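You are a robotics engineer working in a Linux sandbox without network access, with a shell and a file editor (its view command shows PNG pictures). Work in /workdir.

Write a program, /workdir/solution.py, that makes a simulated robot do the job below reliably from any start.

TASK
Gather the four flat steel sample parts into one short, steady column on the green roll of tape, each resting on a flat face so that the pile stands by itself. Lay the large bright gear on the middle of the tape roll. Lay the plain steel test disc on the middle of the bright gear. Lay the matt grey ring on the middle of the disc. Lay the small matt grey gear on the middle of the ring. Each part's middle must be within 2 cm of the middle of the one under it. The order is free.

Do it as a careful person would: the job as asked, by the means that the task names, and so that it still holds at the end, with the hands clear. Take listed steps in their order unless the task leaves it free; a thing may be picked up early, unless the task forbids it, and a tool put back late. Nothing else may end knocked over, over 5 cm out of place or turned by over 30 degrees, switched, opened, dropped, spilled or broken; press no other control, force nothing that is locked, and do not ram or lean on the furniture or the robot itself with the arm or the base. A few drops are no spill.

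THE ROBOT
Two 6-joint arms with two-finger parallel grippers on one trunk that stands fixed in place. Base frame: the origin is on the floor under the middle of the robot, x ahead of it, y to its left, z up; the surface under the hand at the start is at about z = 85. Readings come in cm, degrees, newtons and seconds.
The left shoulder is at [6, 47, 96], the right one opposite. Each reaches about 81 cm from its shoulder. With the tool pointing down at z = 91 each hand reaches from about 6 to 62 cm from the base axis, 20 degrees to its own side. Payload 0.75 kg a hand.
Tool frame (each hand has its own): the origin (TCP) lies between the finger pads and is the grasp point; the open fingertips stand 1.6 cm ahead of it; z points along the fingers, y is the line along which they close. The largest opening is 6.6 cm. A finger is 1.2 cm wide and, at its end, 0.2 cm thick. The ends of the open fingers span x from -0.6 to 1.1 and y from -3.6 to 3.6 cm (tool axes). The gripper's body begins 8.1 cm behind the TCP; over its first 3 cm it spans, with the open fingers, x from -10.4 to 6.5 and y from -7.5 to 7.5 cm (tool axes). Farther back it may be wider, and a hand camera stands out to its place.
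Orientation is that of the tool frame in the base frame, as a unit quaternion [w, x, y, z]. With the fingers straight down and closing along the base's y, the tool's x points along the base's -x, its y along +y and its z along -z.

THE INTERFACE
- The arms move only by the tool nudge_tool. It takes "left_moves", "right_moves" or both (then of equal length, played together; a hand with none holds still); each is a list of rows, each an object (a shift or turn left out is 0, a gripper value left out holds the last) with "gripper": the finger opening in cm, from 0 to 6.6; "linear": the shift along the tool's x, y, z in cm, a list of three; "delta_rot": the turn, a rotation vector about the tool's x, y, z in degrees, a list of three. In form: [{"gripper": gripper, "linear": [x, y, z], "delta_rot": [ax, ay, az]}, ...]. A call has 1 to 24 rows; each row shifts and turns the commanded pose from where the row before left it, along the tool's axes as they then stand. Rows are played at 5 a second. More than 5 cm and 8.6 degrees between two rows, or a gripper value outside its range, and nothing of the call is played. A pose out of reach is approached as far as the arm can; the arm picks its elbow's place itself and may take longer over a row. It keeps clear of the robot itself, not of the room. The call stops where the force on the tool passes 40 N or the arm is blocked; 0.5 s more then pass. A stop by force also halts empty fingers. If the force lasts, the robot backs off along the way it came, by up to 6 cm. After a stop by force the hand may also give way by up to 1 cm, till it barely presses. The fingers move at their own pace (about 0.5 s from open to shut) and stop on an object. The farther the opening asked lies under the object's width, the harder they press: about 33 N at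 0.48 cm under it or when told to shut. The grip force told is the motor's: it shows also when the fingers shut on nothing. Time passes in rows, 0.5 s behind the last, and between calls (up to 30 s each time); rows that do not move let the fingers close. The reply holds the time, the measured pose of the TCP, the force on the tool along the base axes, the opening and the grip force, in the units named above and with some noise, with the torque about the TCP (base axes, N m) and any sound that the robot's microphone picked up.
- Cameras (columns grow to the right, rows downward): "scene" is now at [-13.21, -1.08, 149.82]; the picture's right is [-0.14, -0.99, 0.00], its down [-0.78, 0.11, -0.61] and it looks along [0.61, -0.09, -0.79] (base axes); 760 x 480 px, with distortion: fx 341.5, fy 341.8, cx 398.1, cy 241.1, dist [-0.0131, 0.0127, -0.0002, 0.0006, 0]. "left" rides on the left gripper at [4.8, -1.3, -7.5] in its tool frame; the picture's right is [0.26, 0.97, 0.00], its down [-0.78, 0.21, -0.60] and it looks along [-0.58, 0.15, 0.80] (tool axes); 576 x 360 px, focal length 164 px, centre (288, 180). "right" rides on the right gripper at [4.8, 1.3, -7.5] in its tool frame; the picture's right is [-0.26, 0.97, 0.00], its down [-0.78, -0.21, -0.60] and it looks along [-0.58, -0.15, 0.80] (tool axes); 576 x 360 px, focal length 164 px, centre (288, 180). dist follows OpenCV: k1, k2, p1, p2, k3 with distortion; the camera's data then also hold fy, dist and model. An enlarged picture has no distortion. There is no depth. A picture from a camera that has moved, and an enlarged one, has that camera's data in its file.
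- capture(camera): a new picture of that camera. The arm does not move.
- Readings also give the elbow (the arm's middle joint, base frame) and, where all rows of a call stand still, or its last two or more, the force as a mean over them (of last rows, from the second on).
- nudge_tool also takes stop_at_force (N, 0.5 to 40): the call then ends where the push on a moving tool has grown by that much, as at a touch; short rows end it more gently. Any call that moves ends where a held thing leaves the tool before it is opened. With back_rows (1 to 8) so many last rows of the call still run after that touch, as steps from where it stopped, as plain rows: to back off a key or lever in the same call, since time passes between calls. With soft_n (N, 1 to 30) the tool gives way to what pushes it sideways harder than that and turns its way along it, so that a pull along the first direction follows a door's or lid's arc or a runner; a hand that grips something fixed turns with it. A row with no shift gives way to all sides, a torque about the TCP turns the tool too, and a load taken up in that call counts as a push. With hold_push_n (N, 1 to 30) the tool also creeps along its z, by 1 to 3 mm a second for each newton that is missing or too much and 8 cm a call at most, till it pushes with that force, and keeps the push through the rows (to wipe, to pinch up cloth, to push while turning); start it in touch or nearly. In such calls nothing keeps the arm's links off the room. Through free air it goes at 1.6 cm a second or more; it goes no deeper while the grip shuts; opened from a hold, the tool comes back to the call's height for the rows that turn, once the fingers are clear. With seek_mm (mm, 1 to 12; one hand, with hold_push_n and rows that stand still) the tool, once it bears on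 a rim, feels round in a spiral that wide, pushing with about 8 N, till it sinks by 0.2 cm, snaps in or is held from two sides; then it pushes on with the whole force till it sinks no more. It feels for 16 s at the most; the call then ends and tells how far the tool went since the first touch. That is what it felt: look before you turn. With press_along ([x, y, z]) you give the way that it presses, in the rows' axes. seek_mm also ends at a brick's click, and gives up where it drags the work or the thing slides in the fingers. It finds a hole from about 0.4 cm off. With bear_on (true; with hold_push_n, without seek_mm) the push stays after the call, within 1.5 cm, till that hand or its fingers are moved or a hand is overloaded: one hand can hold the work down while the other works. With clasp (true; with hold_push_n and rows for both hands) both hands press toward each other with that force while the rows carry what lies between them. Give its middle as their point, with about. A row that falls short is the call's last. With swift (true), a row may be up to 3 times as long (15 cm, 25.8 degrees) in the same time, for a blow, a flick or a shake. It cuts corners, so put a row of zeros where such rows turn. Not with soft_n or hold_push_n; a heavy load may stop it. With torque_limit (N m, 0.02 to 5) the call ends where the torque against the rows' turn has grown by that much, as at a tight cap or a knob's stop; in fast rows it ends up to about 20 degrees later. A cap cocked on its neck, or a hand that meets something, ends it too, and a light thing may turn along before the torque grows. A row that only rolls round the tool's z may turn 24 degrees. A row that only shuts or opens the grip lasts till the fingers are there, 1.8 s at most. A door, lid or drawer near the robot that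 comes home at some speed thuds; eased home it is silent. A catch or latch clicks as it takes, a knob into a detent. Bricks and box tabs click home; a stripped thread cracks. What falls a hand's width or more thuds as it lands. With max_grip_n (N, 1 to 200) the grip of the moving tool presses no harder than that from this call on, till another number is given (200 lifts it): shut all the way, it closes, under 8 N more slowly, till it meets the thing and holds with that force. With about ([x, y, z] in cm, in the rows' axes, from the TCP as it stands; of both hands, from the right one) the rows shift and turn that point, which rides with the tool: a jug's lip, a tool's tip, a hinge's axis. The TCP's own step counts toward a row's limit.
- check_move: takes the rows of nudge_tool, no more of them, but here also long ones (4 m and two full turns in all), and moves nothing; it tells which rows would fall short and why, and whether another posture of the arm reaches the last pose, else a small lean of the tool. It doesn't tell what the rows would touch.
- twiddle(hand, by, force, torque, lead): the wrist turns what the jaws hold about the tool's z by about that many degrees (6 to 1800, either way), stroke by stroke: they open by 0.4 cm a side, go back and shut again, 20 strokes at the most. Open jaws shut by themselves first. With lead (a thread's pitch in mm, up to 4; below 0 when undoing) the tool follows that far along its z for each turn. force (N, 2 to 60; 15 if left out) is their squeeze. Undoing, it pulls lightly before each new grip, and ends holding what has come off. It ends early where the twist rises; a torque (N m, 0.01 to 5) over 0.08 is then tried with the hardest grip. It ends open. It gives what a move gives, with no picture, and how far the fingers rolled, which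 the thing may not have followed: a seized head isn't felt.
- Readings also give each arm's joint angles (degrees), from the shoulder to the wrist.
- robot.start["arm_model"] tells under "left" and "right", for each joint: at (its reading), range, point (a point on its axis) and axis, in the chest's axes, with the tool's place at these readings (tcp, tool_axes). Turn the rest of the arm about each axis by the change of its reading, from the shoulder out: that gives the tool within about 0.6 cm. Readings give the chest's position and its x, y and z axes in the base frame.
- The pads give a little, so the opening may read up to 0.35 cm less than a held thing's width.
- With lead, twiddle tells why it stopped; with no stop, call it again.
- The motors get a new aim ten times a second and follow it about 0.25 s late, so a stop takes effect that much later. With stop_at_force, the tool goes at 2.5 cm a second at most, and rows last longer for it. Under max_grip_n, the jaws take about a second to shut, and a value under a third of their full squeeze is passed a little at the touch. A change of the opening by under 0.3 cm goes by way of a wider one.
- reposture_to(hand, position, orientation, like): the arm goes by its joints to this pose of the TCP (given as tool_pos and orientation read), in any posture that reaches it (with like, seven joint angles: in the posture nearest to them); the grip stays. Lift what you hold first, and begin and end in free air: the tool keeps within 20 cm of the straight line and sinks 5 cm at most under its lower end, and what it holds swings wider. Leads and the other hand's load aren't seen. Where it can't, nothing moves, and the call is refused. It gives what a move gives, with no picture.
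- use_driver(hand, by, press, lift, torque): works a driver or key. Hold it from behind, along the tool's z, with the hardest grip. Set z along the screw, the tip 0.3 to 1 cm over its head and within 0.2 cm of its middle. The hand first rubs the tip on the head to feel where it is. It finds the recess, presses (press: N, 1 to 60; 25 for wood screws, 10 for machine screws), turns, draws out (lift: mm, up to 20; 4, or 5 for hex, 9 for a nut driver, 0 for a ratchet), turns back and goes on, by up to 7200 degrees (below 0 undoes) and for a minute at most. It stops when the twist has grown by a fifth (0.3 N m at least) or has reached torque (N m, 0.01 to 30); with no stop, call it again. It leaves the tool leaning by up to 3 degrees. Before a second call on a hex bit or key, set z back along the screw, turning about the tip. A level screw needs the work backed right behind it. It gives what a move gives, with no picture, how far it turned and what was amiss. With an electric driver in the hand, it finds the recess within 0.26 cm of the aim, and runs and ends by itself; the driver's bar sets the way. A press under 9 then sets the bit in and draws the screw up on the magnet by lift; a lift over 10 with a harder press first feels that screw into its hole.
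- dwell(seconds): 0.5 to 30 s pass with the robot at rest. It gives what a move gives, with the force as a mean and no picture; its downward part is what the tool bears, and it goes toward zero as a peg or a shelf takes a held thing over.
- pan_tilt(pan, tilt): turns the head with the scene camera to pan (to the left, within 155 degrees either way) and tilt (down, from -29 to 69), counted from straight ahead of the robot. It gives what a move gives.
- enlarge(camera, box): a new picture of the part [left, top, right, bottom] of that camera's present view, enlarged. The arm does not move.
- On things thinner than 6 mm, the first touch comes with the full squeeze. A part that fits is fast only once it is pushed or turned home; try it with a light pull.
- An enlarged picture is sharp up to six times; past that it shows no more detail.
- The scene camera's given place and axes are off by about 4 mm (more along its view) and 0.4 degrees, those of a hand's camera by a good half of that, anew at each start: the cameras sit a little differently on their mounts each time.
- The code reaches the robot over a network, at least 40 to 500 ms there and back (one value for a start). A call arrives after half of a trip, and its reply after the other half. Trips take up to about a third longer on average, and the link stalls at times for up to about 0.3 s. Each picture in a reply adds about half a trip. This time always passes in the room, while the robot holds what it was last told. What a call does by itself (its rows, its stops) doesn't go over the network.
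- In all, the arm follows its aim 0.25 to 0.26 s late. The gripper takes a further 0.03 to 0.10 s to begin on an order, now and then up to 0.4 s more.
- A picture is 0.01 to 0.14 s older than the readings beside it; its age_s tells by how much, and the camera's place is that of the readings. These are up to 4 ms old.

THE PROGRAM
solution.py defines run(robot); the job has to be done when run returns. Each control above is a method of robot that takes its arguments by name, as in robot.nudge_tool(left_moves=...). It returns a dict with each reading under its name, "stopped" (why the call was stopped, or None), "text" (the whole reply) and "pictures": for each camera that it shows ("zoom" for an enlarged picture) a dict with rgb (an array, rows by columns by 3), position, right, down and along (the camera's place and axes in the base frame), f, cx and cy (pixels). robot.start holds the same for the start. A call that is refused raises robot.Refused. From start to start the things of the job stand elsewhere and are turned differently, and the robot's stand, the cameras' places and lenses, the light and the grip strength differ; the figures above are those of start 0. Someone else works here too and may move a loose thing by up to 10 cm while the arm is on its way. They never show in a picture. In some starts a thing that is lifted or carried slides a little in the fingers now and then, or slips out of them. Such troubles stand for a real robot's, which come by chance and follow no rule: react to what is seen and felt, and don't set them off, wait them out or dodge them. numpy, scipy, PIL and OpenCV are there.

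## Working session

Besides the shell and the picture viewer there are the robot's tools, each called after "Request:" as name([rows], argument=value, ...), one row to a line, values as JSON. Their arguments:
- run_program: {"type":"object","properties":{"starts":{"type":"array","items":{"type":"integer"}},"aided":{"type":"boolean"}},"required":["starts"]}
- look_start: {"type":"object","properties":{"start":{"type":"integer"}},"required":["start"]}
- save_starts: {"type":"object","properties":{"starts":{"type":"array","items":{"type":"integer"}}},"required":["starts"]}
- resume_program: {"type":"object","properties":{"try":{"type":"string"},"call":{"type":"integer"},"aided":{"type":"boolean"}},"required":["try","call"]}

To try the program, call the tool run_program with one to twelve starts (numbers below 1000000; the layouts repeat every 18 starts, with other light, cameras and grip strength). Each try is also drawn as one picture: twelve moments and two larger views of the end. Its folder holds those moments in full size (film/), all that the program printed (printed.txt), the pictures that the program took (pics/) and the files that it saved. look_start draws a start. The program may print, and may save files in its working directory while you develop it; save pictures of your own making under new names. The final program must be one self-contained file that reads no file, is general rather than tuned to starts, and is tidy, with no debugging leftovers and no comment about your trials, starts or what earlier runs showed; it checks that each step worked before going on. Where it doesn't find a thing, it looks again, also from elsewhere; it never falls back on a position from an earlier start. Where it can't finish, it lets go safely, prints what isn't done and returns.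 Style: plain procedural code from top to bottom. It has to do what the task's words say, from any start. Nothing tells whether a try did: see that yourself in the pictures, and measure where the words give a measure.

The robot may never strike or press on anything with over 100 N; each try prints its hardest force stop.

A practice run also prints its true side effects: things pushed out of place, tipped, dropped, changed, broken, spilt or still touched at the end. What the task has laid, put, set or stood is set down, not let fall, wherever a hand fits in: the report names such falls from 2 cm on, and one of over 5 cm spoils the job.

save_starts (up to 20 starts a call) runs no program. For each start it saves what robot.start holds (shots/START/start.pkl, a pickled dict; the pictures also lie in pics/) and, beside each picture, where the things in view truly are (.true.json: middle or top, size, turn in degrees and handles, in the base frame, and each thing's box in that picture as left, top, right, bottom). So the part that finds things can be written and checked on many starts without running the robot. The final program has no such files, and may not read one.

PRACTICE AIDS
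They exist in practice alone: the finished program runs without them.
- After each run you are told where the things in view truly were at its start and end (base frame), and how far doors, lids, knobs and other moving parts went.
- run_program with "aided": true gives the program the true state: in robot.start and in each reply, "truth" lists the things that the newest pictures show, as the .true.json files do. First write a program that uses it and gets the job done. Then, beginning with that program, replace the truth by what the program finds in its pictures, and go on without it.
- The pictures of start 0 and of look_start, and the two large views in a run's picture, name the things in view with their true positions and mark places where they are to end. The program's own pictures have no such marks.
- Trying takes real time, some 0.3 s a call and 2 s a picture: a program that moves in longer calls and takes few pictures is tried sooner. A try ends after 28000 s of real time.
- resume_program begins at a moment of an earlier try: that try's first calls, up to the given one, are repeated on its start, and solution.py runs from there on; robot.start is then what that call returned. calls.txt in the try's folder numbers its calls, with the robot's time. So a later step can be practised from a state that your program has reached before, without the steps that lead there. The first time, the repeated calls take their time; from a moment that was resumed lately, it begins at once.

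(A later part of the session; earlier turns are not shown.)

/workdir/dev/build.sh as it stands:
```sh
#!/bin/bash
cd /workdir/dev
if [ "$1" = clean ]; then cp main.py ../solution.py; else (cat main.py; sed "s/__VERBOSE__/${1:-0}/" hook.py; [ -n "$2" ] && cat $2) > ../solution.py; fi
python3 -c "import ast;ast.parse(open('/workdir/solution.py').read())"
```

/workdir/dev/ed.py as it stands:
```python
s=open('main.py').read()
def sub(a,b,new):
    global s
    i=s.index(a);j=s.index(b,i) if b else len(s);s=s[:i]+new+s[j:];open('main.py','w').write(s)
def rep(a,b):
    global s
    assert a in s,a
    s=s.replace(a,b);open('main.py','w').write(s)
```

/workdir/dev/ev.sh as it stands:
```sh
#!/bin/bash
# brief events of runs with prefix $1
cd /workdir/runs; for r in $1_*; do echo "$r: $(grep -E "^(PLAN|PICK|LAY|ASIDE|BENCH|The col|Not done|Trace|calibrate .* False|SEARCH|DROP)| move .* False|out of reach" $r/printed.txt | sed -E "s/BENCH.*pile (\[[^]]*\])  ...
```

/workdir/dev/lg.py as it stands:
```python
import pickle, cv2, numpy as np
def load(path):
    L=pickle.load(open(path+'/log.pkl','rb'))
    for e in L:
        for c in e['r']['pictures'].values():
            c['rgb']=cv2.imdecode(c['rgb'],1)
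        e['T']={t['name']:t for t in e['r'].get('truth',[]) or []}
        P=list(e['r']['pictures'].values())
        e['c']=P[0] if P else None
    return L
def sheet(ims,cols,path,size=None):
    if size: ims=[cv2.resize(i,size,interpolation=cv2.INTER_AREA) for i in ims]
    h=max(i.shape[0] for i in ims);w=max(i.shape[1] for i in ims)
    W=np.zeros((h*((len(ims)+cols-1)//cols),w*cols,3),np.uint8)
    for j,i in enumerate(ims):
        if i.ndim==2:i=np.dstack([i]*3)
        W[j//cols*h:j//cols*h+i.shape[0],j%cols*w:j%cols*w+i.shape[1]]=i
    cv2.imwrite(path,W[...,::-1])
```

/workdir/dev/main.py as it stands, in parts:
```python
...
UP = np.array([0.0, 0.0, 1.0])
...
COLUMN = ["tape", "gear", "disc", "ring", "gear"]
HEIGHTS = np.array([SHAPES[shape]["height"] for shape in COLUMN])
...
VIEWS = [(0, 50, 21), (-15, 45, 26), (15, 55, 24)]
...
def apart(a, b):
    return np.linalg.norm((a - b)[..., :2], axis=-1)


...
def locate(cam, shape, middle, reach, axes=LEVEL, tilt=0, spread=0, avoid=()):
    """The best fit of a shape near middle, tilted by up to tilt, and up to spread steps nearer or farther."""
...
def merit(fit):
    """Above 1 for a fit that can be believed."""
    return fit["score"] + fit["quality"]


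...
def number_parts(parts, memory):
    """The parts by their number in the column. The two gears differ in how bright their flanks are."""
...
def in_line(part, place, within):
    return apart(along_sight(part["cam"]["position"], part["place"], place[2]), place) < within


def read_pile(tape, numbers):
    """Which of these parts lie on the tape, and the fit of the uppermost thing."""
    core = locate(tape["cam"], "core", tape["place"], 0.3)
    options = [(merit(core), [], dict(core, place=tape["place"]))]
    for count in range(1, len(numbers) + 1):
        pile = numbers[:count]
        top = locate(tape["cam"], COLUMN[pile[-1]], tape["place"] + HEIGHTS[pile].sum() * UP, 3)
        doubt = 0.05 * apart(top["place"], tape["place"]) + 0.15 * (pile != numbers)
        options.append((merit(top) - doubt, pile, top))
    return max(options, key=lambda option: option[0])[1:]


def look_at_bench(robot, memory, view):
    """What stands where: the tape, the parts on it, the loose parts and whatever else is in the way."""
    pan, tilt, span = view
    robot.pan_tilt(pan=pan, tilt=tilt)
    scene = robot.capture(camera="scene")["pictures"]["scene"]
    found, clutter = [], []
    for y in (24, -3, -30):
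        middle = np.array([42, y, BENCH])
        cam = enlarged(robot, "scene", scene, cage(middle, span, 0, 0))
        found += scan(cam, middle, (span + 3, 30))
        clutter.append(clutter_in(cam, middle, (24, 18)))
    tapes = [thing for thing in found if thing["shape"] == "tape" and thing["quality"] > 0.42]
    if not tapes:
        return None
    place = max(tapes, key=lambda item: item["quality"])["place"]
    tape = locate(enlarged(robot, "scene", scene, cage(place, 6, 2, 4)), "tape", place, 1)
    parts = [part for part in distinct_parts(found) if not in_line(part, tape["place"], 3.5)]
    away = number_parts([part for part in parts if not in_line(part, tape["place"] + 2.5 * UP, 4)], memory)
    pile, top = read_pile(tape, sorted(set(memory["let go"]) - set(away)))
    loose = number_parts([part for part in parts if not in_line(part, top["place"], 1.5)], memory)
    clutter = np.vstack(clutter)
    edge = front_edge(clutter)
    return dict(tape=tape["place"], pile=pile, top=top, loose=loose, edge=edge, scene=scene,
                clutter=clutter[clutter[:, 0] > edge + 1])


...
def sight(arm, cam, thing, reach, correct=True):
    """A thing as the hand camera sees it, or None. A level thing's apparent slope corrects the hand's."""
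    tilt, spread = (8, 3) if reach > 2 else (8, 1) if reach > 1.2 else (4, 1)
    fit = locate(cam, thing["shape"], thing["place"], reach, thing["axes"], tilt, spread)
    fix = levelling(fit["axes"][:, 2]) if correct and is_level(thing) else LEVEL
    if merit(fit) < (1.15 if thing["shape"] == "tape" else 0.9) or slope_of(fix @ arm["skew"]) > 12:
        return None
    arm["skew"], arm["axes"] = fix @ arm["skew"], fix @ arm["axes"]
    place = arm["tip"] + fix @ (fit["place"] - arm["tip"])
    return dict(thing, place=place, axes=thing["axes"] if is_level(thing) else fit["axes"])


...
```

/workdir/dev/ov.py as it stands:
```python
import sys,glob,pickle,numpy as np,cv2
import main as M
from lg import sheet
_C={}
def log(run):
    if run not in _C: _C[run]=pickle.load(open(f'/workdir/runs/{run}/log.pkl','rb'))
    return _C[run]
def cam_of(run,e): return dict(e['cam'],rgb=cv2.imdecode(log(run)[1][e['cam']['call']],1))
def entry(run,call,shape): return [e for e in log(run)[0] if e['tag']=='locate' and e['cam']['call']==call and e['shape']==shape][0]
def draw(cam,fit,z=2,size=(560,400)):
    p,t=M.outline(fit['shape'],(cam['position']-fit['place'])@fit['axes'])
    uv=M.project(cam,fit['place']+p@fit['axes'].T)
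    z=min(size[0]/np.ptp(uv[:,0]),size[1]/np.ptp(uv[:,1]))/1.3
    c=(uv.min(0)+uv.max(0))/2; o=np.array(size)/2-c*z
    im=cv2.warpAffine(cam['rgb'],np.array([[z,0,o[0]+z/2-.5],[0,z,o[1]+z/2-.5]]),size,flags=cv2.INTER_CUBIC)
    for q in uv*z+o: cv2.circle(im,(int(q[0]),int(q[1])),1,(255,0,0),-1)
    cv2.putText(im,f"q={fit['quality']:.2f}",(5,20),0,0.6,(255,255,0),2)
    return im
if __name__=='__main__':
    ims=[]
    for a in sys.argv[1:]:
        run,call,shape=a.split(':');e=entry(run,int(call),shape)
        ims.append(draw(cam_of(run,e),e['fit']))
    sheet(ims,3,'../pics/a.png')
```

Request:
run_program(starts=[18,20,22,24,25,26], aided=true)

```text
start 18: the program ran to its end; ended at 341 s after 244 calls; force stops 0; side effects: none; picture: runs/012_start18/film.png
truly, at the start (base frame, cm): bright gear middle [48.7, -24.6, 85.5], turned 124.0 degrees; insulating tape middle [45.0, -6.0, 85.9], turned -90.0 degrees; test disc middle [37.4, -10.8, 85.2], turned -55.0 degrees; matt ring middle [30.7, 22.4, 85.6], turned -148.0 degrees; matt gear middle [32.0, 14.8, 85.5], turned 25.0 degrees; finished parts tray middle [56.3, 11.0, 86.1], turned -90.0 degrees; rubber stamp middle [58.0, -80.0, 88.9], turned -82.0 degrees; reject tray middle [58.0, -65.0, 86.5], turned -90.0 degrees; job card pad middle [57.0, -91.0, 85.4], turned -93.0 degrees; raw parts tray middle [56.5, 40.0, 86.1], turned -90.0 degrees; nut middle [55.0, -16.0, 85.4], turned -90.0 degrees; top tool cabinet drawer middle [41.3, -73.0, 63.8], slid to 0.0 (shut 0.0, open 37.5); steel shaft middle [54.6, -108.6, 89.5], turned -90.0 degrees
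truly, at the end (base frame, cm): bright gear middle [44.8, -5.6, 87.4], turned 140.0 degrees; insulating tape middle [45.0, -6.0, 85.9], turned -90.0 degrees; test disc middle [44.7, -5.3, 88.1], turned -30.0 degrees; matt ring middle [44.8, -5.6, 89.0], turned -158.0 degrees; matt gear middle [45.0, -5.9, 90.1], turned 11.0 degrees; raw parts tray middle [56.5, 40.0, 86.1], turned -90.0 degrees; test disc tray middle [58.5, -41.0, 85.9], turned -90.0 degrees; nail brush middle [55.0, 62.0, 86.7], turned -10.0 degrees; reject tray middle [58.0, -65.0, 86.5], turned -90.0 degrees; nut middle [55.0, -16.0, 85.4], turned -90.0 degrees; stop button middle [78.4, -41.5, 92.5], slid to -0.0 (shut 0.0, open 0.4); pressure knob middle [55.5, 80.0, 99.3], turned to 240.0 degrees (shut 0.0, open 320.0); zero count button middle [78.4, -48.5, 92.5], slid to -0.0 (shut 0.0, open 0.4); finished parts tray middle [56.3, 11.0, 86.1], turned -90.0 degrees; start button middle [78.4, -34.5, 92.5], slid to -0.0 (shut 0.0, open 0.4); cell lamp switch middle [78.2, -55.5, 92.7], turned to 90.0 degrees (shut 0.0, open 90.0)
truly, parts that move: top tool cabinet drawer slides from 0 (shut) to 375 (open) mm: 0 at the start, 0 to 0 on the way, 0 at the end; pressure knob turns from 0 (shut) to 320 (open) degrees: 240 at the start, 240 to 240 on the way, 240 at the end; stop button slides from 0 (shut) to 4 (open) mm: -0 at the start, -0 to -0 on the way, -0 at the end; zero count button slides from 0 (shut) to 4 (open) mm: -0 at the start, -0 to -0 on the way, -0 at the end; start button slides from 0 (shut) to 4 (open) mm: -0 at the start, -0 to -0 on the way, -0 at the end; cell lamp switch turns from 0 (shut) to 90 (open) degrees: 90 at the start, 90 to 90 on the way, 90 at the end; main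 switch turns from 0 (shut) to 90 (open) degrees: 90 at the start, 90 to 90 on the way, 90 at the end; time dial turns from 0 (shut) to 135 (open) degrees: 45 at the start, 45 to 45 on the way, 45 at the end
 w=6.59 g=0.0 F=[0.5, -2.0, -2.1] []
  #238 move left True to [40.   44.16 99.  ] err [0.17 0.03 0.37] rot [-0.6 -0.6 -0.1] elbow 123 w=6.59
BENCH #244 tape [44.93 -6.19 86.9 ] pile [1, 2, 3, 4] m=1.41 top [-0.08  0.15  3.7 ] edge 25.5 [] 
      TRUE it[45.0, -6.0, 85.9]/0 bg[44.8, -5.6, 87.4]/0 td[44.7, -5.3, 88.1]/0 mr[44.8, -5.6, 89.0]/0 mg[45.0, -5.9, 90.1]/0
The column stands on the tape.
.                                                                                                                                                                                                                                                                                                                                                                                                                                                                                                                                                                                                                                                                                                                                                                                                                                                                                                                                                                                                                                                                                                                                                                                                                                                                                                                                                                                                                                                                                                                                                                                                                                                                                                                                                                                                                                                                  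                                                                                                                                                                                                                                                                                                                  .

start 20: the program ran to its end; ended at 233 s after 161 calls; force stops 0; side effects: none; picture: runs/012_start20/film.png
truly, at the start (base frame, cm): bright gear middle [27.3, -27.6, 85.5], turned -174.0 degrees; insulating tape middle [45.0, -6.0, 85.9], turned -90.0 degrees; test disc middle [42.2, -21.1, 85.2], turned 172.0 degrees; matt ring middle [36.9, 18.2, 85.6], turned 61.0 degrees; matt gear middle [33.5, -13.7, 85.5], turned 171.0 degrees; finished parts tray middle [56.3, 11.0, 86.1], turned -90.0 degrees; nut middle [55.0, -16.0, 85.4], turned -90.0 degrees; test disc tray middle [58.5, -41.0, 85.9], turned -90.0 degrees
truly, at the end (base frame, cm): bright gear middle [44.9, -5.9, 87.4], turned -170.0 degrees; insulating tape middle [45.0, -6.0, 85.9], turned -90.0 degrees; test disc middle [45.0, -6.0, 88.1], turned 161.0 degrees; matt ring middle [45.0, -6.2, 89.0], turned 58.0 degrees; matt gear middle [45.1, -6.0, 90.1], turned -174.0 degrees; raw parts tray middle [56.5, 40.0, 86.1], turned -90.0 degrees; test disc tray middle [58.5, -41.0, 85.9], turned -90.0 degrees; nail brush middle [55.0, 62.0, 86.7], turned -10.0 degrees; reject tray middle [58.0, -65.0, 86.5], turned -90.0 degrees; nut middle [55.0, -16.0, 85.4], turned -90.0 degrees; pressure knob middle [55.5, 80.0, 99.3], turned to 240.0 degrees (shut 0.0, open 320.0); stop button middle [78.3, -41.5, 92.5], slid to -0.0 (shut 0.0, open 0.4); zero count button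 middle [78.3, -48.5, 92.5], slid to -0.0 (shut 0.0, open 0.4); finished parts tray middle [56.3, 11.0, 86.1], turned -90.0 degrees; start button middle [78.3, -34.5, 92.5], slid to -0.0 (shut 0.0, open 0.4); cell lamp switch middle [78.2, -55.5, 92.7], turned to 90.0 degrees (shut 0.0, open 90.0)
truly, parts that move: pressure knob turns from 0 (shut) to 320 (open) degrees: 240 at the start, 240 to 240 on the way, 240 at the end; stop button slides from 0 (shut) to 4 (open) mm: -0 at the start, -0 to -0 on the way, -0 at the end; zero count button slides from 0 (shut) to 4 (open) mm: -0 at the start, -0 to -0 on the way, -0 at the end; start button slides from 0 (shut) to 4 (open) mm: -0 at the start, -0 to -0 on the way, -0 at the end; cell lamp switch turns from 0 (shut) to 90 (open) degrees: 90 at the start, 90 to 90 on the way, 90 at the end; main switch turns from 0 (shut) to 90 (open) degrees: 90 at the start, 90 to 90 on the way, 90 at the end; reset button slides from 0 (shut) to 4 (open) mm: -0 at the start, -0 to -0 on the way, -0 at the end; time dial turns from 0 (shut) to 135 (open) degrees: 45 at the start, 45 to 45 on the way, 45 at the end
=6.61 g=0.0 F=[4.5, 5.1, 1.3] []
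  #155 move right True to [ 40.   -44.17  99.  ] err [-0.02 -0.07  0.1 ] rot [ 0.3 -0.1  0.2] elbow 124 w=6.61
BENCH #161 tape [43.97 -6.22 86.9 ] pile [1, 2, 3, 4] m=1.41 top [0.09 0.02 3.7 ] edge 24.5 [] 
      TRUE it[45.0, -6.0, 85.9]/0 bg[44.9, -5.9, 87.4]/0 td[45.0, -6.0, 88.1]/0 mr[45.0, -6.2, 89.0]/0 mg[45.1, -6.0, 90.1]/0
The column stands on the tape.
.                                                                                                                                                                                                                                                                                                                                                                                                                                                                                                                                                                                                                                                                                                                                                                                                                                                                                                                                                                                                                                                                                                                                                                                                                                                                                                                                                                                                                                                                                                                                                                                                                                                                                                                                                                                                                                                                                                                                                                                                                                                                                                                   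                                                                 .

start 22: the program ran to its end; ended at 376 s after 275 calls; force stops 0; side effects: none; picture: runs/012_start22/film.png
truly, at the start (base frame, cm): bright gear middle [28.8, -15.1, 85.5], turned 175.0 degrees; insulating tape middle [45.0, -1.0, 85.9], turned -90.0 degrees; test disc middle [28.7, 1.0, 85.2], turned 169.0 degrees; matt ring middle [43.4, 20.9, 85.6], turned 141.0 degrees; matt gear middle [37.5, 6.3, 85.5], turned 165.0 degrees; nut middle [55.0, -11.0, 85.4], turned -90.0 degrees; finished parts tray middle [56.3, 16.0, 86.1], turned -90.0 degrees
truly, at the end (base frame, cm): bright gear middle [45.2, -1.2, 87.4], turned 2.0 degrees; insulating tape middle [45.0, -1.0, 85.9], turned -90.0 degrees; test disc middle [45.2, -1.0, 88.1], turned -116.0 degrees; matt ring middle [45.1, -1.0, 89.0], turned 61.0 degrees; matt gear middle [45.0, -1.1, 90.1], turned 167.0 degrees; raw parts tray middle [56.5, 45.0, 86.1], turned -90.0 degrees; test disc tray middle [58.5, -36.0, 85.9], turned -90.0 degrees; reject tray middle [58.0, -60.0, 86.5], turned -90.0 degrees; nail brush middle [55.0, 67.0, 86.7], turned -10.0 degrees; finished parts tray middle [56.3, 16.0, 86.1], turned -90.0 degrees; rubber stamp middle [58.0, -75.0, 88.9], turned -82.0 degrees; zero count button middle [78.4, -43.5, 92.5], slid to -0.0 (shut 0.0, open 0.4); nut middle [55.0, -11.0, 85.4], turned -90.0 degrees; cell lamp switch middle [78.2, -50.5, 92.7], turned to 90.0 degrees (shut 0.0, open 90.0); stop button middle [78.4, -36.5, 92.5], slid to -0.0 (shut 0.0, open 0.4); reset button middle [78.4, -57.5, 92.5], slid to -0.0 (shut 0.0, open 0.4)
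truly, parts that move: pressure knob turns from 0 (shut) to 320 (open) degrees: 240 at the start, 240 to 240 on the way, 240 at the end; zero count button slides from 0 (shut) to 4 (open) mm: -0 at the start, -0 to -0 on the way, -0 at the end; cell lamp switch turns from 0 (shut) to 90 (open) degrees: 90 at the start, 90 to 90 on the way, 90 at the end; stop button slides from 0 (shut) to 4 (open) mm: -0 at the start, -0 to -0 on the way, -0 at the end; reset button slides from 0 (shut) to 4 (open) mm: -0 at the start, -0 to -0 on the way, -0 at the end; start button slides from 0 (shut) to 4 (open) mm: -0 at the start, -0 to -0 on the way, -0 at the end; top tool cabinet drawer slides from 0 (shut) to 375 (open) mm: 0 at the start, 0 to 0 on the way, 0 at the end
=6.57 g=0.0 F=[-4.0, 5.7, -2.6] []
  #269 move left True to [40.   44.18 99.  ] err [0.37 0.09 0.46] rot [-0.1 -0.7 -0.5] elbow 122 w=6.57
BENCH #275 tape [44.93 -0.99 86.9 ] pile [1, 2, 3, 4] m=1.53 top [-0.03 -0.09  3.7 ] edge 25.5 [] 
      TRUE it[45.0, -1.0, 85.9]/0 bg[45.2, -1.2, 87.4]/180 td[45.2, -1.0, 88.1]/0 mr[45.1, -1.0, 89.0]/0 mg[45.0, -1.1, 90.1]/0
The column stands on the tape.
.                                                                                                                                                                                                                                                                                                                                                                                                                                                                                                                                                                                                                                                                                                                                                                                                                                                                                                                                                                                                                                                                                                                                                                                                                                                                         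                                                                                                                                                                                                                                                                                                                                                                                                                                                                                                                                                                                                                                                                                                                                                                                                                                                                                                           .

start 24: the program ran to its end; ended at 258 s after 153 calls; force stops 0; side effects: none; picture: runs/012_start24/film.png
truly, at the start (base frame, cm): bright gear middle [40.6, -31.4, 85.5], turned -102.0 degrees; insulating tape middle [45.0, -6.0, 85.9], turned -90.0 degrees; test disc middle [35.2, -21.6, 85.2], turned -68.0 degrees; matt ring middle [46.1, 1.8, 85.6], turned 63.0 degrees; matt gear middle [34.6, -1.8, 85.5], turned 148.0 degrees; finished parts tray middle [56.3, 11.0, 86.1], turned -90.0 degrees; test disc tray middle [58.5, -41.0, 85.9], turned -90.0 degrees; nut middle [55.0, -16.0, 85.4], turned -90.0 degrees; start button middle [78.4, -34.5, 92.5], slid to -0.0 (shut 0.0, open 0.4); reject tray middle [58.0, -65.0, 86.5], turned -90.0 degrees; stop button middle [78.4, -41.5, 92.5], slid to -0.0 (shut 0.0, open 0.4); zero count button middle [78.4, -48.5, 92.5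], slid to -0.0 (shut 0.0, open 0.4); raw parts tray middle [56.5, 40.0, 86.1], turned -90.0 degrees
truly, at the end (base frame, cm): bright gear middle [45.0, -6.3, 87.4], turned -70.0 degrees; insulating tape middle [45.0, -6.0, 85.9], turned -90.0 degrees; test disc middle [45.1, -6.2, 88.1], turned -62.0 degrees; matt ring middle [39.3, -9.3, 86.9], turned 64.0 degrees; matt gear middle [34.6, -1.8, 85.5], turned 148.0 degrees; raw parts tray middle [56.5, 40.0, 86.1], turned -90.0 degrees; test disc tray middle [58.5, -41.0, 85.9], turned -90.0 degrees; nail brush middle [55.0, 62.0, 86.7], turned -10.0 degrees; reject tray middle [58.0, -65.0, 86.5], turned -90.0 degrees; nut middle [55.0, -16.0, 85.4], turned -90.0 degrees; stop button middle [78.4, -41.5, 92.5], slid to -0.0 (shut 0.0, open 0.4); zero count button middle [78.4, -48.5, 92.5], slid to -0.0 (shut 0.0, open 0.4); finished parts tray middle [56.3, 11.0, 86.1], turned -90.0 degrees; start button middle [78.4, -34.5, 92.5], slid to -0.0 (shut 0.0, open 0.4); cell lamp switch middle [78.2, -55.5, 92.7], turned to 90.0 degrees (shut 0.0, open 90.0); rubber stamp middle [58.0, -80.0, 88.9], turned -82.0 degrees
truly, parts that move: start button slides from 0 (shut) to 4 (open) mm: -0 at the start, -0 to -0 on the way, -0 at the end; stop button slides from 0 (shut) to 4 (open) mm: -0 at the start, -0 to -0 on the way, -0 at the end; zero count button slides from 0 (shut) to 4 (open) mm: -0 at the start, -0 to -0 on the way, -0 at the end; cell lamp switch turns from 0 (shut) to 90 (open) degrees: 90 at the start, 90 to 90 on the way, 90 at the end; main switch turns from 0 (shut) to 90 (open) degrees: 90 at the start, 90 to 90 on the way, 90 at the end; reset button slides from 0 (shut) to 4 (open) mm: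 -0 at the start, -0 to -0 on the way, -0 at the end; time dial turns from 0 (shut) to 135 (open) degrees: 45 at the start, 45 to 45 on the way, 45 at the end
51 fit tape s=0.87 q=0.75 at [44.51 -5.17 86.75] d=[-0.34  1.   -0.15] tilt=[-0.06  0.04] it[45.0, -6.0, 85.9]/0 bg[45.0, -6.3, 87.4]/0 td[45.1, -6.2, 88.1]/0 mr[39.3, -9.3, 86.9]/90 mg[34.6, -1.8, 85.5]/0
  #153 move right True to [ 40.   -44.18  99.  ] err [-0.01  0.01  0.09] rot [ 0.1 -0.1  0.1] elbow 127 w=6.61
SEARCH hand None
Not done; still to be laid on the column: matt ring, matt gear
.                                                                                                                                                                                                                                                                                                                                                                                                                                                                                                                                                                                                                                                                                                                                                                                                                                                                                                                                                                                                                                                                                                                                                                                                                                                                                                                                                                                                                                                                                                                                                                                                                                                                                                                                                                                                                                                                                                                   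                                                                                                                                                                                                                                                                 .

start 25: the program ran to its end; ended at 398 s after 285 calls; force stops 0; side effects: none; picture: runs/012_start25/film.png
truly, at the start (base frame, cm): bright gear middle [36.0, -22.8, 85.5], turned -168.0 degrees; insulating tape middle [50.0, -1.0, 85.9], turned -90.0 degrees; test disc middle [49.0, -13.3, 85.2], turned -61.0 degrees; matt ring middle [49.6, 23.5, 85.6], turned -90.0 degrees; matt gear middle [38.7, 6.9, 85.5], turned -176.0 degrees; nut middle [60.0, -11.0, 85.4], turned -90.0 degrees; finished parts tray middle [61.3, 16.0, 86.1], turned -90.0 degrees; test disc tray middle [63.5, -36.0, 85.9], turned -90.0 degrees
truly, at the end (base frame, cm): bright gear middle [50.5, -0.3, 87.4], turned -124.0 degrees; insulating tape middle [50.2, -0.6, 85.9], turned -90.0 degrees; test disc middle [50.2, -0.5, 88.1], turned -88.0 degrees; matt ring middle [50.0, -0.6, 89.0], turned 158.0 degrees; matt gear middle [50.4, -0.6, 90.1], turned 172.0 degrees; raw parts tray middle [61.5, 45.0, 86.1], turned -90.0 degrees; test disc tray middle [63.5, -36.0, 85.9], turned -90.0 degrees; reject tray middle [63.0, -60.0, 86.5], turned -90.0 degrees; nail brush middle [60.0, 67.0, 86.7], turned -10.0 degrees; finished parts tray middle [61.3, 16.0, 86.1], turned -90.0 degrees; nut middle [60.0, -11.0, 85.4], turned -90.0 degrees; zero count button middle [83.4, -43.5, 92.5], slid to -0.0 (shut 0.0, open 0.4); cell lamp switch middle [83.2, -50.5, 92.7], turned to 90.0 degrees (shut 0.0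, open 90.0); top tool cabinet drawer middle [46.3, -68.0, 63.8], slid to 0.0 (shut 0.0, open 37.5); stop button middle [83.4, -36.5, 92.5], slid to -0.0 (shut 0.0, open 0.4)
truly, parts that move: zero count button slides from 0 (shut) to 4 (open) mm: -0 at the start, -0 to -0 on the way, -0 at the end; cell lamp switch turns from 0 (shut) to 90 (open) degrees: 90 at the start, 90 to 90 on the way, 90 at the end; top tool cabinet drawer slides from 0 (shut) to 375 (open) mm: 0 at the start, 0 to 0 on the way, 0 at the end; stop button slides from 0 (shut) to 4 (open) mm: -0 at the start, -0 to -0 on the way, -0 at the end; start button slides from 0 (shut) to 4 (open) mm: -0 at the start, -0 to -0 on the way, -0 at the end; main switch turns from 0 (shut) to 90 (open) degrees: 90 at the start, 90 to 90 on the way, 90 at the end; time dial turns from 0 (shut) to 135 (open) degrees: 45 at the start, 45 to 45 on the way, 45 at the end
 g=0.2 F=[-4.5, -5.9, -2.1] []
  #279 move right True to [ 40.   -44.18  99.  ] err [ 0.19 -0.07  0.22] rot [ 1.4 -0.2  0.1] elbow 123 w=6.55
BENCH #285 tape [50.69 -0.53 86.9 ] pile [1, 2, 3, 4] m=1.43 top [0.2  0.04 3.7 ] edge 30.5 [] 
      TRUE it[50.2, -0.6, 85.9]/0 bg[50.5, -0.3, 87.4]/0 td[50.2, -0.5, 88.1]/0 mr[50.0, -0.6, 89.0]/180 mg[50.4, -0.6, 90.1]/0
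The column stands on the tape.
.                                                                                                                                                                                                                                                                                                                                                                                                                                                                                                                                                                                                                                                                                                                                                                                                                                                                                                                                                                                                                                                                                                                                                                                                                                                                                                                                                                                                                                                                                                                                                                                                                                                                                                                                                                                                                                                                                                                                                                                                                                                                                                                                                                                    .

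start 26: the program ran to its end; ended at 394 s after 273 calls; force stops 0; side effects: none; picture: runs/012_start26/film.png
truly, at the start (base frame, cm): bright gear middle [36.8, -30.2, 85.5], turned 179.0 degrees; insulating tape middle [45.0, -1.0, 85.9], turned -90.0 degrees; test disc middle [34.7, -2.7, 85.2], turned 3.0 degrees; matt ring middle [28.9, 6.0, 85.6], turned -93.0 degrees; matt gear middle [31.5, 16.1, 85.5], turned -179.0 degrees; nut middle [55.0, -11.0, 85.4], turned -90.0 degrees; finished parts tray middle [56.3, 16.0, 86.1], turned -90.0 degrees; test disc tray middle [58.5, -36.0, 85.9], turned -90.0 degrees
truly, at the end (base frame, cm): bright gear middle [45.0, -1.0, 87.4], turned -175.0 degrees; insulating tape middle [45.1, -1.0, 85.9], turned -90.0 degrees; test disc middle [45.1, -1.1, 88.1], turned -4.0 degrees; matt ring middle [44.9, -1.0, 89.0], turned -117.0 degrees; matt gear middle [45.0, -0.9, 90.1], turned -172.0 degrees; raw parts tray middle [56.5, 45.0, 86.1], turned -90.0 degrees; test disc tray middle [58.5, -36.0, 85.9], turned -90.0 degrees; reject tray middle [58.0, -60.0, 86.5], turned -90.0 degrees; nail brush middle [55.0, 67.0, 86.7], turned -10.0 degrees; finished parts tray middle [56.3, 16.0, 86.1], turned -90.0 degrees; rubber stamp middle [58.0, -75.0, 88.9], turned -82.0 degrees; nut middle [55.0, -11.0, 85.4], turned -90.0 degrees; zero count button middle [78.4, -43.5, 92.5], slid to -0.0 (shut 0.0, open 0.4); cell lamp switch middle [78.2, -50.5, 92.7], turned to 90.0 degrees (shut 0.0, open 90.0); stop button middle [78.4, -36.5, 92.5], slid to -0.0 (shut 0.0, open 0.4); start button middle [78.4, -29.5, 92.5], slid to -0.0 (shut 0.0, open 0.4)
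truly, parts that move: pressure knob turns from 0 (shut) to 320 (open) degrees: 240 at the start, 240 to 240 on the way, 240 at the end; zero count button slides from 0 (shut) to 4 (open) mm: -0 at the start, -0 to -0 on the way, -0 at the end; cell lamp switch turns from 0 (shut) to 90 (open) degrees: 90 at the start, 90 to 90 on the way, 90 at the end; stop button slides from 0 (shut) to 4 (open) mm: -0 at the start, -0 to -0 on the way, -0 at the end; reset button slides from 0 (shut) to 4 (open) mm: -0 at the start, -0 to -0 on the way, -0 at the end; start button slides from 0 (shut) to 4 (open) mm: -0 at the start, -0 to -0 on the way, -0 at the end; top tool cabinet drawer slides from 0 (shut) to 375 (open) mm: 0 at the start, 0 to 0 on the way, 0 at the end; amplitude dial turns from 0 (shut) to 90 (open) degrees: 90 at the start, 90 to 90 on the way, 90 at the end
=6.55 g=0.1 F=[6.8, -8.1, 2.3] []
  #267 move left True to [40.   44.19 99.  ] err [-0.35 -0.22 -0.75] rot [-0.7  0.5  0.3] elbow 127 w=6.55
BENCH #273 tape [44.83 -0.66 86.9 ] pile [1, 2, 3, 4] m=1.41 top [-0.16  0.14  3.7 ] edge 25.0 [] 
      TRUE it[45.1, -1.0, 85.9]/0 bg[45.0, -1.0, 87.4]/0 td[45.1, -1.1, 88.1]/0 mr[44.9, -1.0, 89.0]/0 mg[45.0, -0.9, 90.1]/0
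The column stands on the tape.
.                                                                                                                                                                                                                                                                                                                                                                                                                                                                                                                                                                                                                                                                                                                                                                                                                                                                                                                                                                                                                                                                                                                                                                                                                                                                                                                                                                                                                                                                                                                                                                                                                                                                                                                                                                                                                                                                                                                                                                                                                                                                                                                                                                                    .
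```

```bash
cd /workdir/dev; ./ev.sh 012
```

```text
012_start18: | [] m=1.73 gear right room 3.5 pick DROP on part gear 1.8 | [] m=1.73 SEARCH close 1 [33.7 -9.8 86.3] 8 gear right swing -60 lean 28 room 2.42 PICK None | [] m=1.74 gear right swing 30 lean 28 room 2.34 pick DROP on part gear 2.7 | [] m=1.73 gear right swing -30 lean 28 room 1.4 pick DROP on rim gear 4.5 | [] m=1.74 gear right room 1.18 pick laid | [1] m=1.53 disc right room 2.26 pick DROP on rim disc 3.3 | [1] m=1.50 disc right swing -10 lean 28 room 1.13 pick laid | [1 2] m=1.35 ring left swing 0 lean 38 room 3.15 pick laid | [1 2 3] m=1.46 gear left swing 0 lean 38 room 12.77 pick laid | [1 2 3 4] m=1.41 The column stands on the tape. 
012_start20: | [] m=1.84 gear right room 11.34 pick laid | [1] m=1.56 disc right room 3.12 pick DROP on rim disc 4.5 | [1] m=1.56 disc right swing 20 lean 28 room 1.66 pick laid | [1 2] m=1.22 ring left swing 0 lean 38 room 8.5 pick laid | [1 2 3] m=1.38 gear right room 8.96 pick DROP on rim gear 3.9 | [1 2 3] m=1.39 gear right swing -20 lean 28 room 1.48 pick laid | [1 2 3 4] m=1.41 The column stands on the tape. 
012_start22: | [] m=1.87 gear right room 11.26 pick DROP on part gear 1.7 | [] m=1.87 gear left room 2.16 pick DROP on rim gear 4.5 | [] m=1.87 gear right room 0.74 pick laid | [1] m=1.63 disc right room 5.34 pick DROP on rim disc 4.0 | [1] m=1.62 SEARCH close 9 [39.8 -1.3 86.6] 34 disc right swing -50 lean 28 room 1.12 pick ASIDE [ 30. -12.  85.] | [1] m=1.62 disc right swing 30 lean 28 room 10.67 PICK None | [1] m=1.62 disc right swing -30 lean 28 room 8.97 pick laid | [1 2] m=1.26 ring left room 2.13 pick DROP on part ring 3.1 | [] m=0.66 SEARCH close 4 None | [1 2] m=1.26 SEARCH close 1 [34.3 8.0 86.8] 17 ring left swing 30 lean 28 room 1.25 pick ASIDE [34.5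 18.  85. ] | [1 2] m=1.30 ring left swing 30 lean 28 room 5.34 pick laid | [1 2 3] m=1.57 gear left swing 0 lean 30 room 6.19 pick laid | [1 2 3 4] m=1.53 The column stands on the tape. 
012_start24: | [] m=1.76 gear right room 3.63 pick laid | [1] m=1.68 disc right room 13.46 pick laid | [1 2] m=1.22 ring right swing 0 lean 30 room 0.76 pick DROP on rim ring 3.5 | [1 2] m=1.19 ring right swing 20 lean 28 room 1.15 pick DROP on rim ring 4.2 | [1 2] m=1.18 SEARCH close 9 None SEARCH hand None SEARCH hand None | [1 2] m=1.25 SEARCH close 9 None SEARCH hand None SEARCH hand None | [1 2] m=1.18 SEARCH close 9 None SEARCH hand None SEARCH hand None Not done; still to be laid on the column: matt ring matt gear 
012_start25: | [] m=1.81 gear right swing 0 lean 34 room 13.65 pick DROP on rim gear 4.0 | [] m=1.80 SEARCH close 9 [47.8 -4.2 87.1] 40 gear right room 1.16 pick ASIDE [ 37.5 -14.   85. ] | [] m=1.81 gear right swing 30 lean 34 room 4.97 pick STOP LAY False | [] m=1.81 gear right swing -30 lean 34 room 8.37 pick laid | [1] m=1.50 disc right swing 0 lean 36 room 6.37 pick DROP on rim disc 3.9 | [1] m=1.49 disc right swing 40 lean 36 room 0.98 pick DROP on rim disc 3.9 | [1] m=1.41 SEARCH close 9 [50.2 -5.4 86.5] 30 disc right swing 30 lean 30 room 1.26 pick ASIDE [ 47.5 -18.   85. ] | [1] m=1.42 disc right swing -30 lean 36 room 7.79 pick laid | [1 2] m=1.40 ring left swing 0 lean 38 room 1.87 pick DROP on rim ring 4.0 | [1 2] m=1.40 ring left swing 0 lean 38 room 1.33 pick laid | [1 2 3] m=1.49 gear right swing 0 lean 36 room 3.8 pick laid | [1 2 3 4] m=1.43 The column stands on the tape. 
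012_start26: | [] m=1.80 gear right room 13.87 pick DROP on part gear 1.5 | [] m=1.80 SEARCH close 9 [28.5 9.9 86.7] 23 gear left swing -10 lean 28 room 1.36 pick STOP | [] m=1.80 gear right swing 20 lean 30 room 1.77 pick DROP on rim gear 4.2 | [] m=1.80 gear left swing -10 lean 28 room 1.53 pick laid | [1] m=1.64 disc right room 3.67 pick laid | [1 2] m=1.34 ring right room 6.81 pick DROP on rim ring 4.1 | [1 2] m=1.35 ring left swing 20 lean 28 room 1.48 pick DROP on rim ring 4.0 | [1 2] m=1.35 SEARCH close 9 [39.7 0.7 87.2] 34 ring left swing 40 lean 28 room 1.85 pick STOP | [1 2] m=1.31 SEARCH close 9 [39.9 1.0 87.2] 33 ring left swing 40 lean 28 room 1.62 pick ASIDE [40. 22. 85.] | [1 2] m=1.32 ring left room 2.49 pick laid | [1 2 3] m=1.55 gear left room 13.04 pick laid | [1 2 3 4] m=1.41 The column stands on the tape. 
```

```bash
cd /workdir/dev; grep -A1 "m=0.66" ../runs/012_start22/printed.txt | cut -c1-220; python3 - <<'E'
from ov import *
import glob
ims=[]
r='012_start22';L=log(r)[0]
b=[e for e in L if e['tag']=='bench' and e['margin']<0.9][0]
for e in L:
    if e['tag']=='locate' and b['call']-3<=e['cam']['call']<=b['call'] and e['shape']=='tape' and e['fit']['quality']>0.38:
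        print(e['cam']['call'],e['fit']['place'],e['fit']['quality'],e['fit']['score']);last=e
        ims.append(draw(cam_of(r,e),e['fit'],size=(400,300)))
ims=ims[-2:]
for r in sorted(glob.glob('../runs/01[12]_*')):
    r=r.split('/')[-1]
    for e in log(r)[0]:
        if e['tag']=='locate' and e['loose'] and e['shape']=='tape' and M.merit(e['fit'])<1.35:
            print(r,e['cam']['call'],M.merit(e['fit']));ims.append(draw(cam_of(r,e),e['fit'],size=(400,300)))
e=entry('012_start22',b['call'],'tape');ims.append(cv2.resize(cam_of('012_start22',e)['rgb'],(400,253)));print(e['fit'])
sheet(ims[:8],4,'../pics/a.png')
E
```

```text
BENCH #195 tape [44.93 -0.99 86.9 ] pile [] m=0.66 top [0. 0. 0.] edge 25.0 [(4, [37.4, 6.3], 0.64, 56), (2, [34.7, 7.9], 0.75)] 
      TRUE it[45.0, -1.0, 85.9]/0 bg[45.2, -1.2, 87.4]/180 td[45.2, -1.0, 88.1]/0 mr[34.5, 7.7, 86.2]/17 mg[37.5, 6.3, 85.5]/0
193 [44.93920607 -0.98871327 86.89999819] 0.8172991387854127 0.9401534
193 [44.93920607 -0.98871327 86.89999819] 0.8172991387854127 0.9397078
193 [44.93920607 -0.98871327 86.89999819] 0.8172991387854127 0.93987846
193 [44.93920607 -0.98871327 86.89999819] 0.8172991387854127 0.9431441
195 [44.92722209 -0.99034169 86.89999729] 0.8116352602069272 0.93619055
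011_start23 383 1.1366884176805818
011_start23 385 1.1814589335236785
011_start23 387 1.1792450784713815
{'quality': np.float64(0.8116352602069272), 'place': array([44.92722209, -0.99034169, 86.89999729]), 'axes': array([[ 9.99999998e-01, -6.52257171e-05, -7.42009866e-07],
       [ 6.52257166e-05,  9.99999998e-01, -6.93991980e-07],
       [ 7.42055130e-07,  6.93943581e-07,  1.00000000e+00]]), 'score': np.float32(0.93619055), 'shape': 'tape'}
```

View /workdir/pics/a.png

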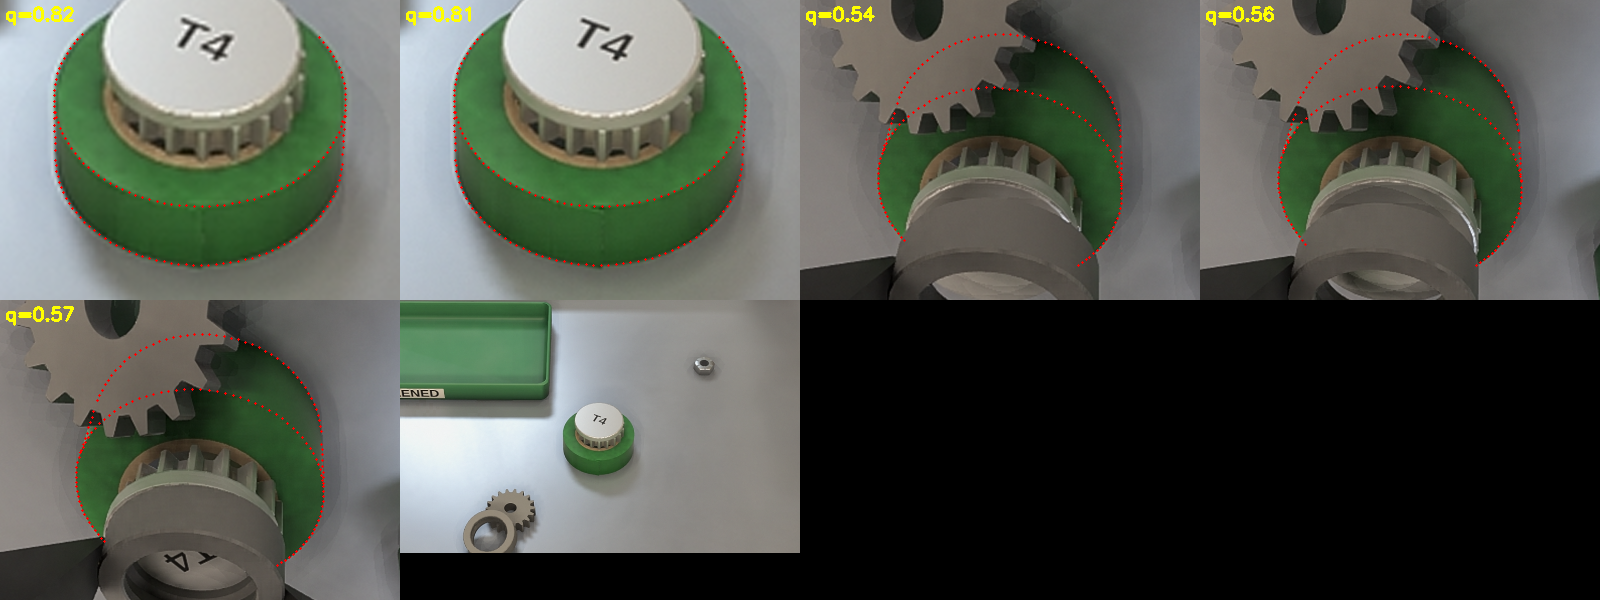

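```bash
cd /workdir/dev; python3 - <<'E'
from ed import *
sub('def read_pile','def look_at_bench','''def read_pile(tape, moved, away):
    """Which of the moved parts lie on the tape, and the fit of the uppermost thing."""
    expected = tuple(number for number in moved if number not in away)
    core = locate(tape["cam"], "core", tape["place"], 0.3)
    options = [(merit(core), (), dict(core, place=tape["place"]))]
    for pile in {numbers[:count + 1] for numbers in (moved, expected) for count in range(len(numbers))}:
        top = locate(tape["cam"], COLUMN[pile[-1]], tape["place"] + HEIGHTS[list(pile)].sum() * UP, 3)
        doubt = 0.05 * apart(top["place"], tape["place"]) + 0.15 * (pile != expected)
        options.append((merit(top) - doubt, pile, top))
    return max(options, key=lambda option: option[0])[1:]


''')
rep('''read_pile(tape, sorted(set(memory["let go"]) - set(away)))
    loose = number_parts([part for part in parts if not in_line(part, top["place"], 1.5)], memory)
''','''read_pile(tape, tuple(sorted(memory["let go"])), away)
    beside = number_parts([part for part in parts if not in_line(part, top["place"], 1.5)], memory)
    loose = {number: part for number, part in beside.items() if number not in pile}
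''')
rep('(1.15 if thing','(1.05 if thing')
E
cat > odd.py <<'E'

# ---- development: hide near parts from the survey, limit the lean, blind the first looks at the tape ----
LEANS = range(28, 35, 2)
_lab = look_at_bench
def look_at_bench(robot, memory, view):
    b = _lab(robot, memory, view)
    n = len(b['pile']) + 1
    if n in b['loose'] and view == VIEWS[0] and apart(b['loose'][n]['place'], b['tape']) < 15:
        print('DROP hide', n, b['loose'].pop(n)['place'])
    return b
_sight = sight
_B = [0]
def sight(arm, cam, thing, reach, **k):
    if thing['shape'] == 'tape' and reach == 3.0:
        _B[0] += 1
        if _B[0] in (1, 2, 3, 5, 7, 8): print('DROP blind'); return None
    return _sight(arm, cam, thing, reach, **k)
E
./build.sh 0 odd.py
```

```text
(no output)
```

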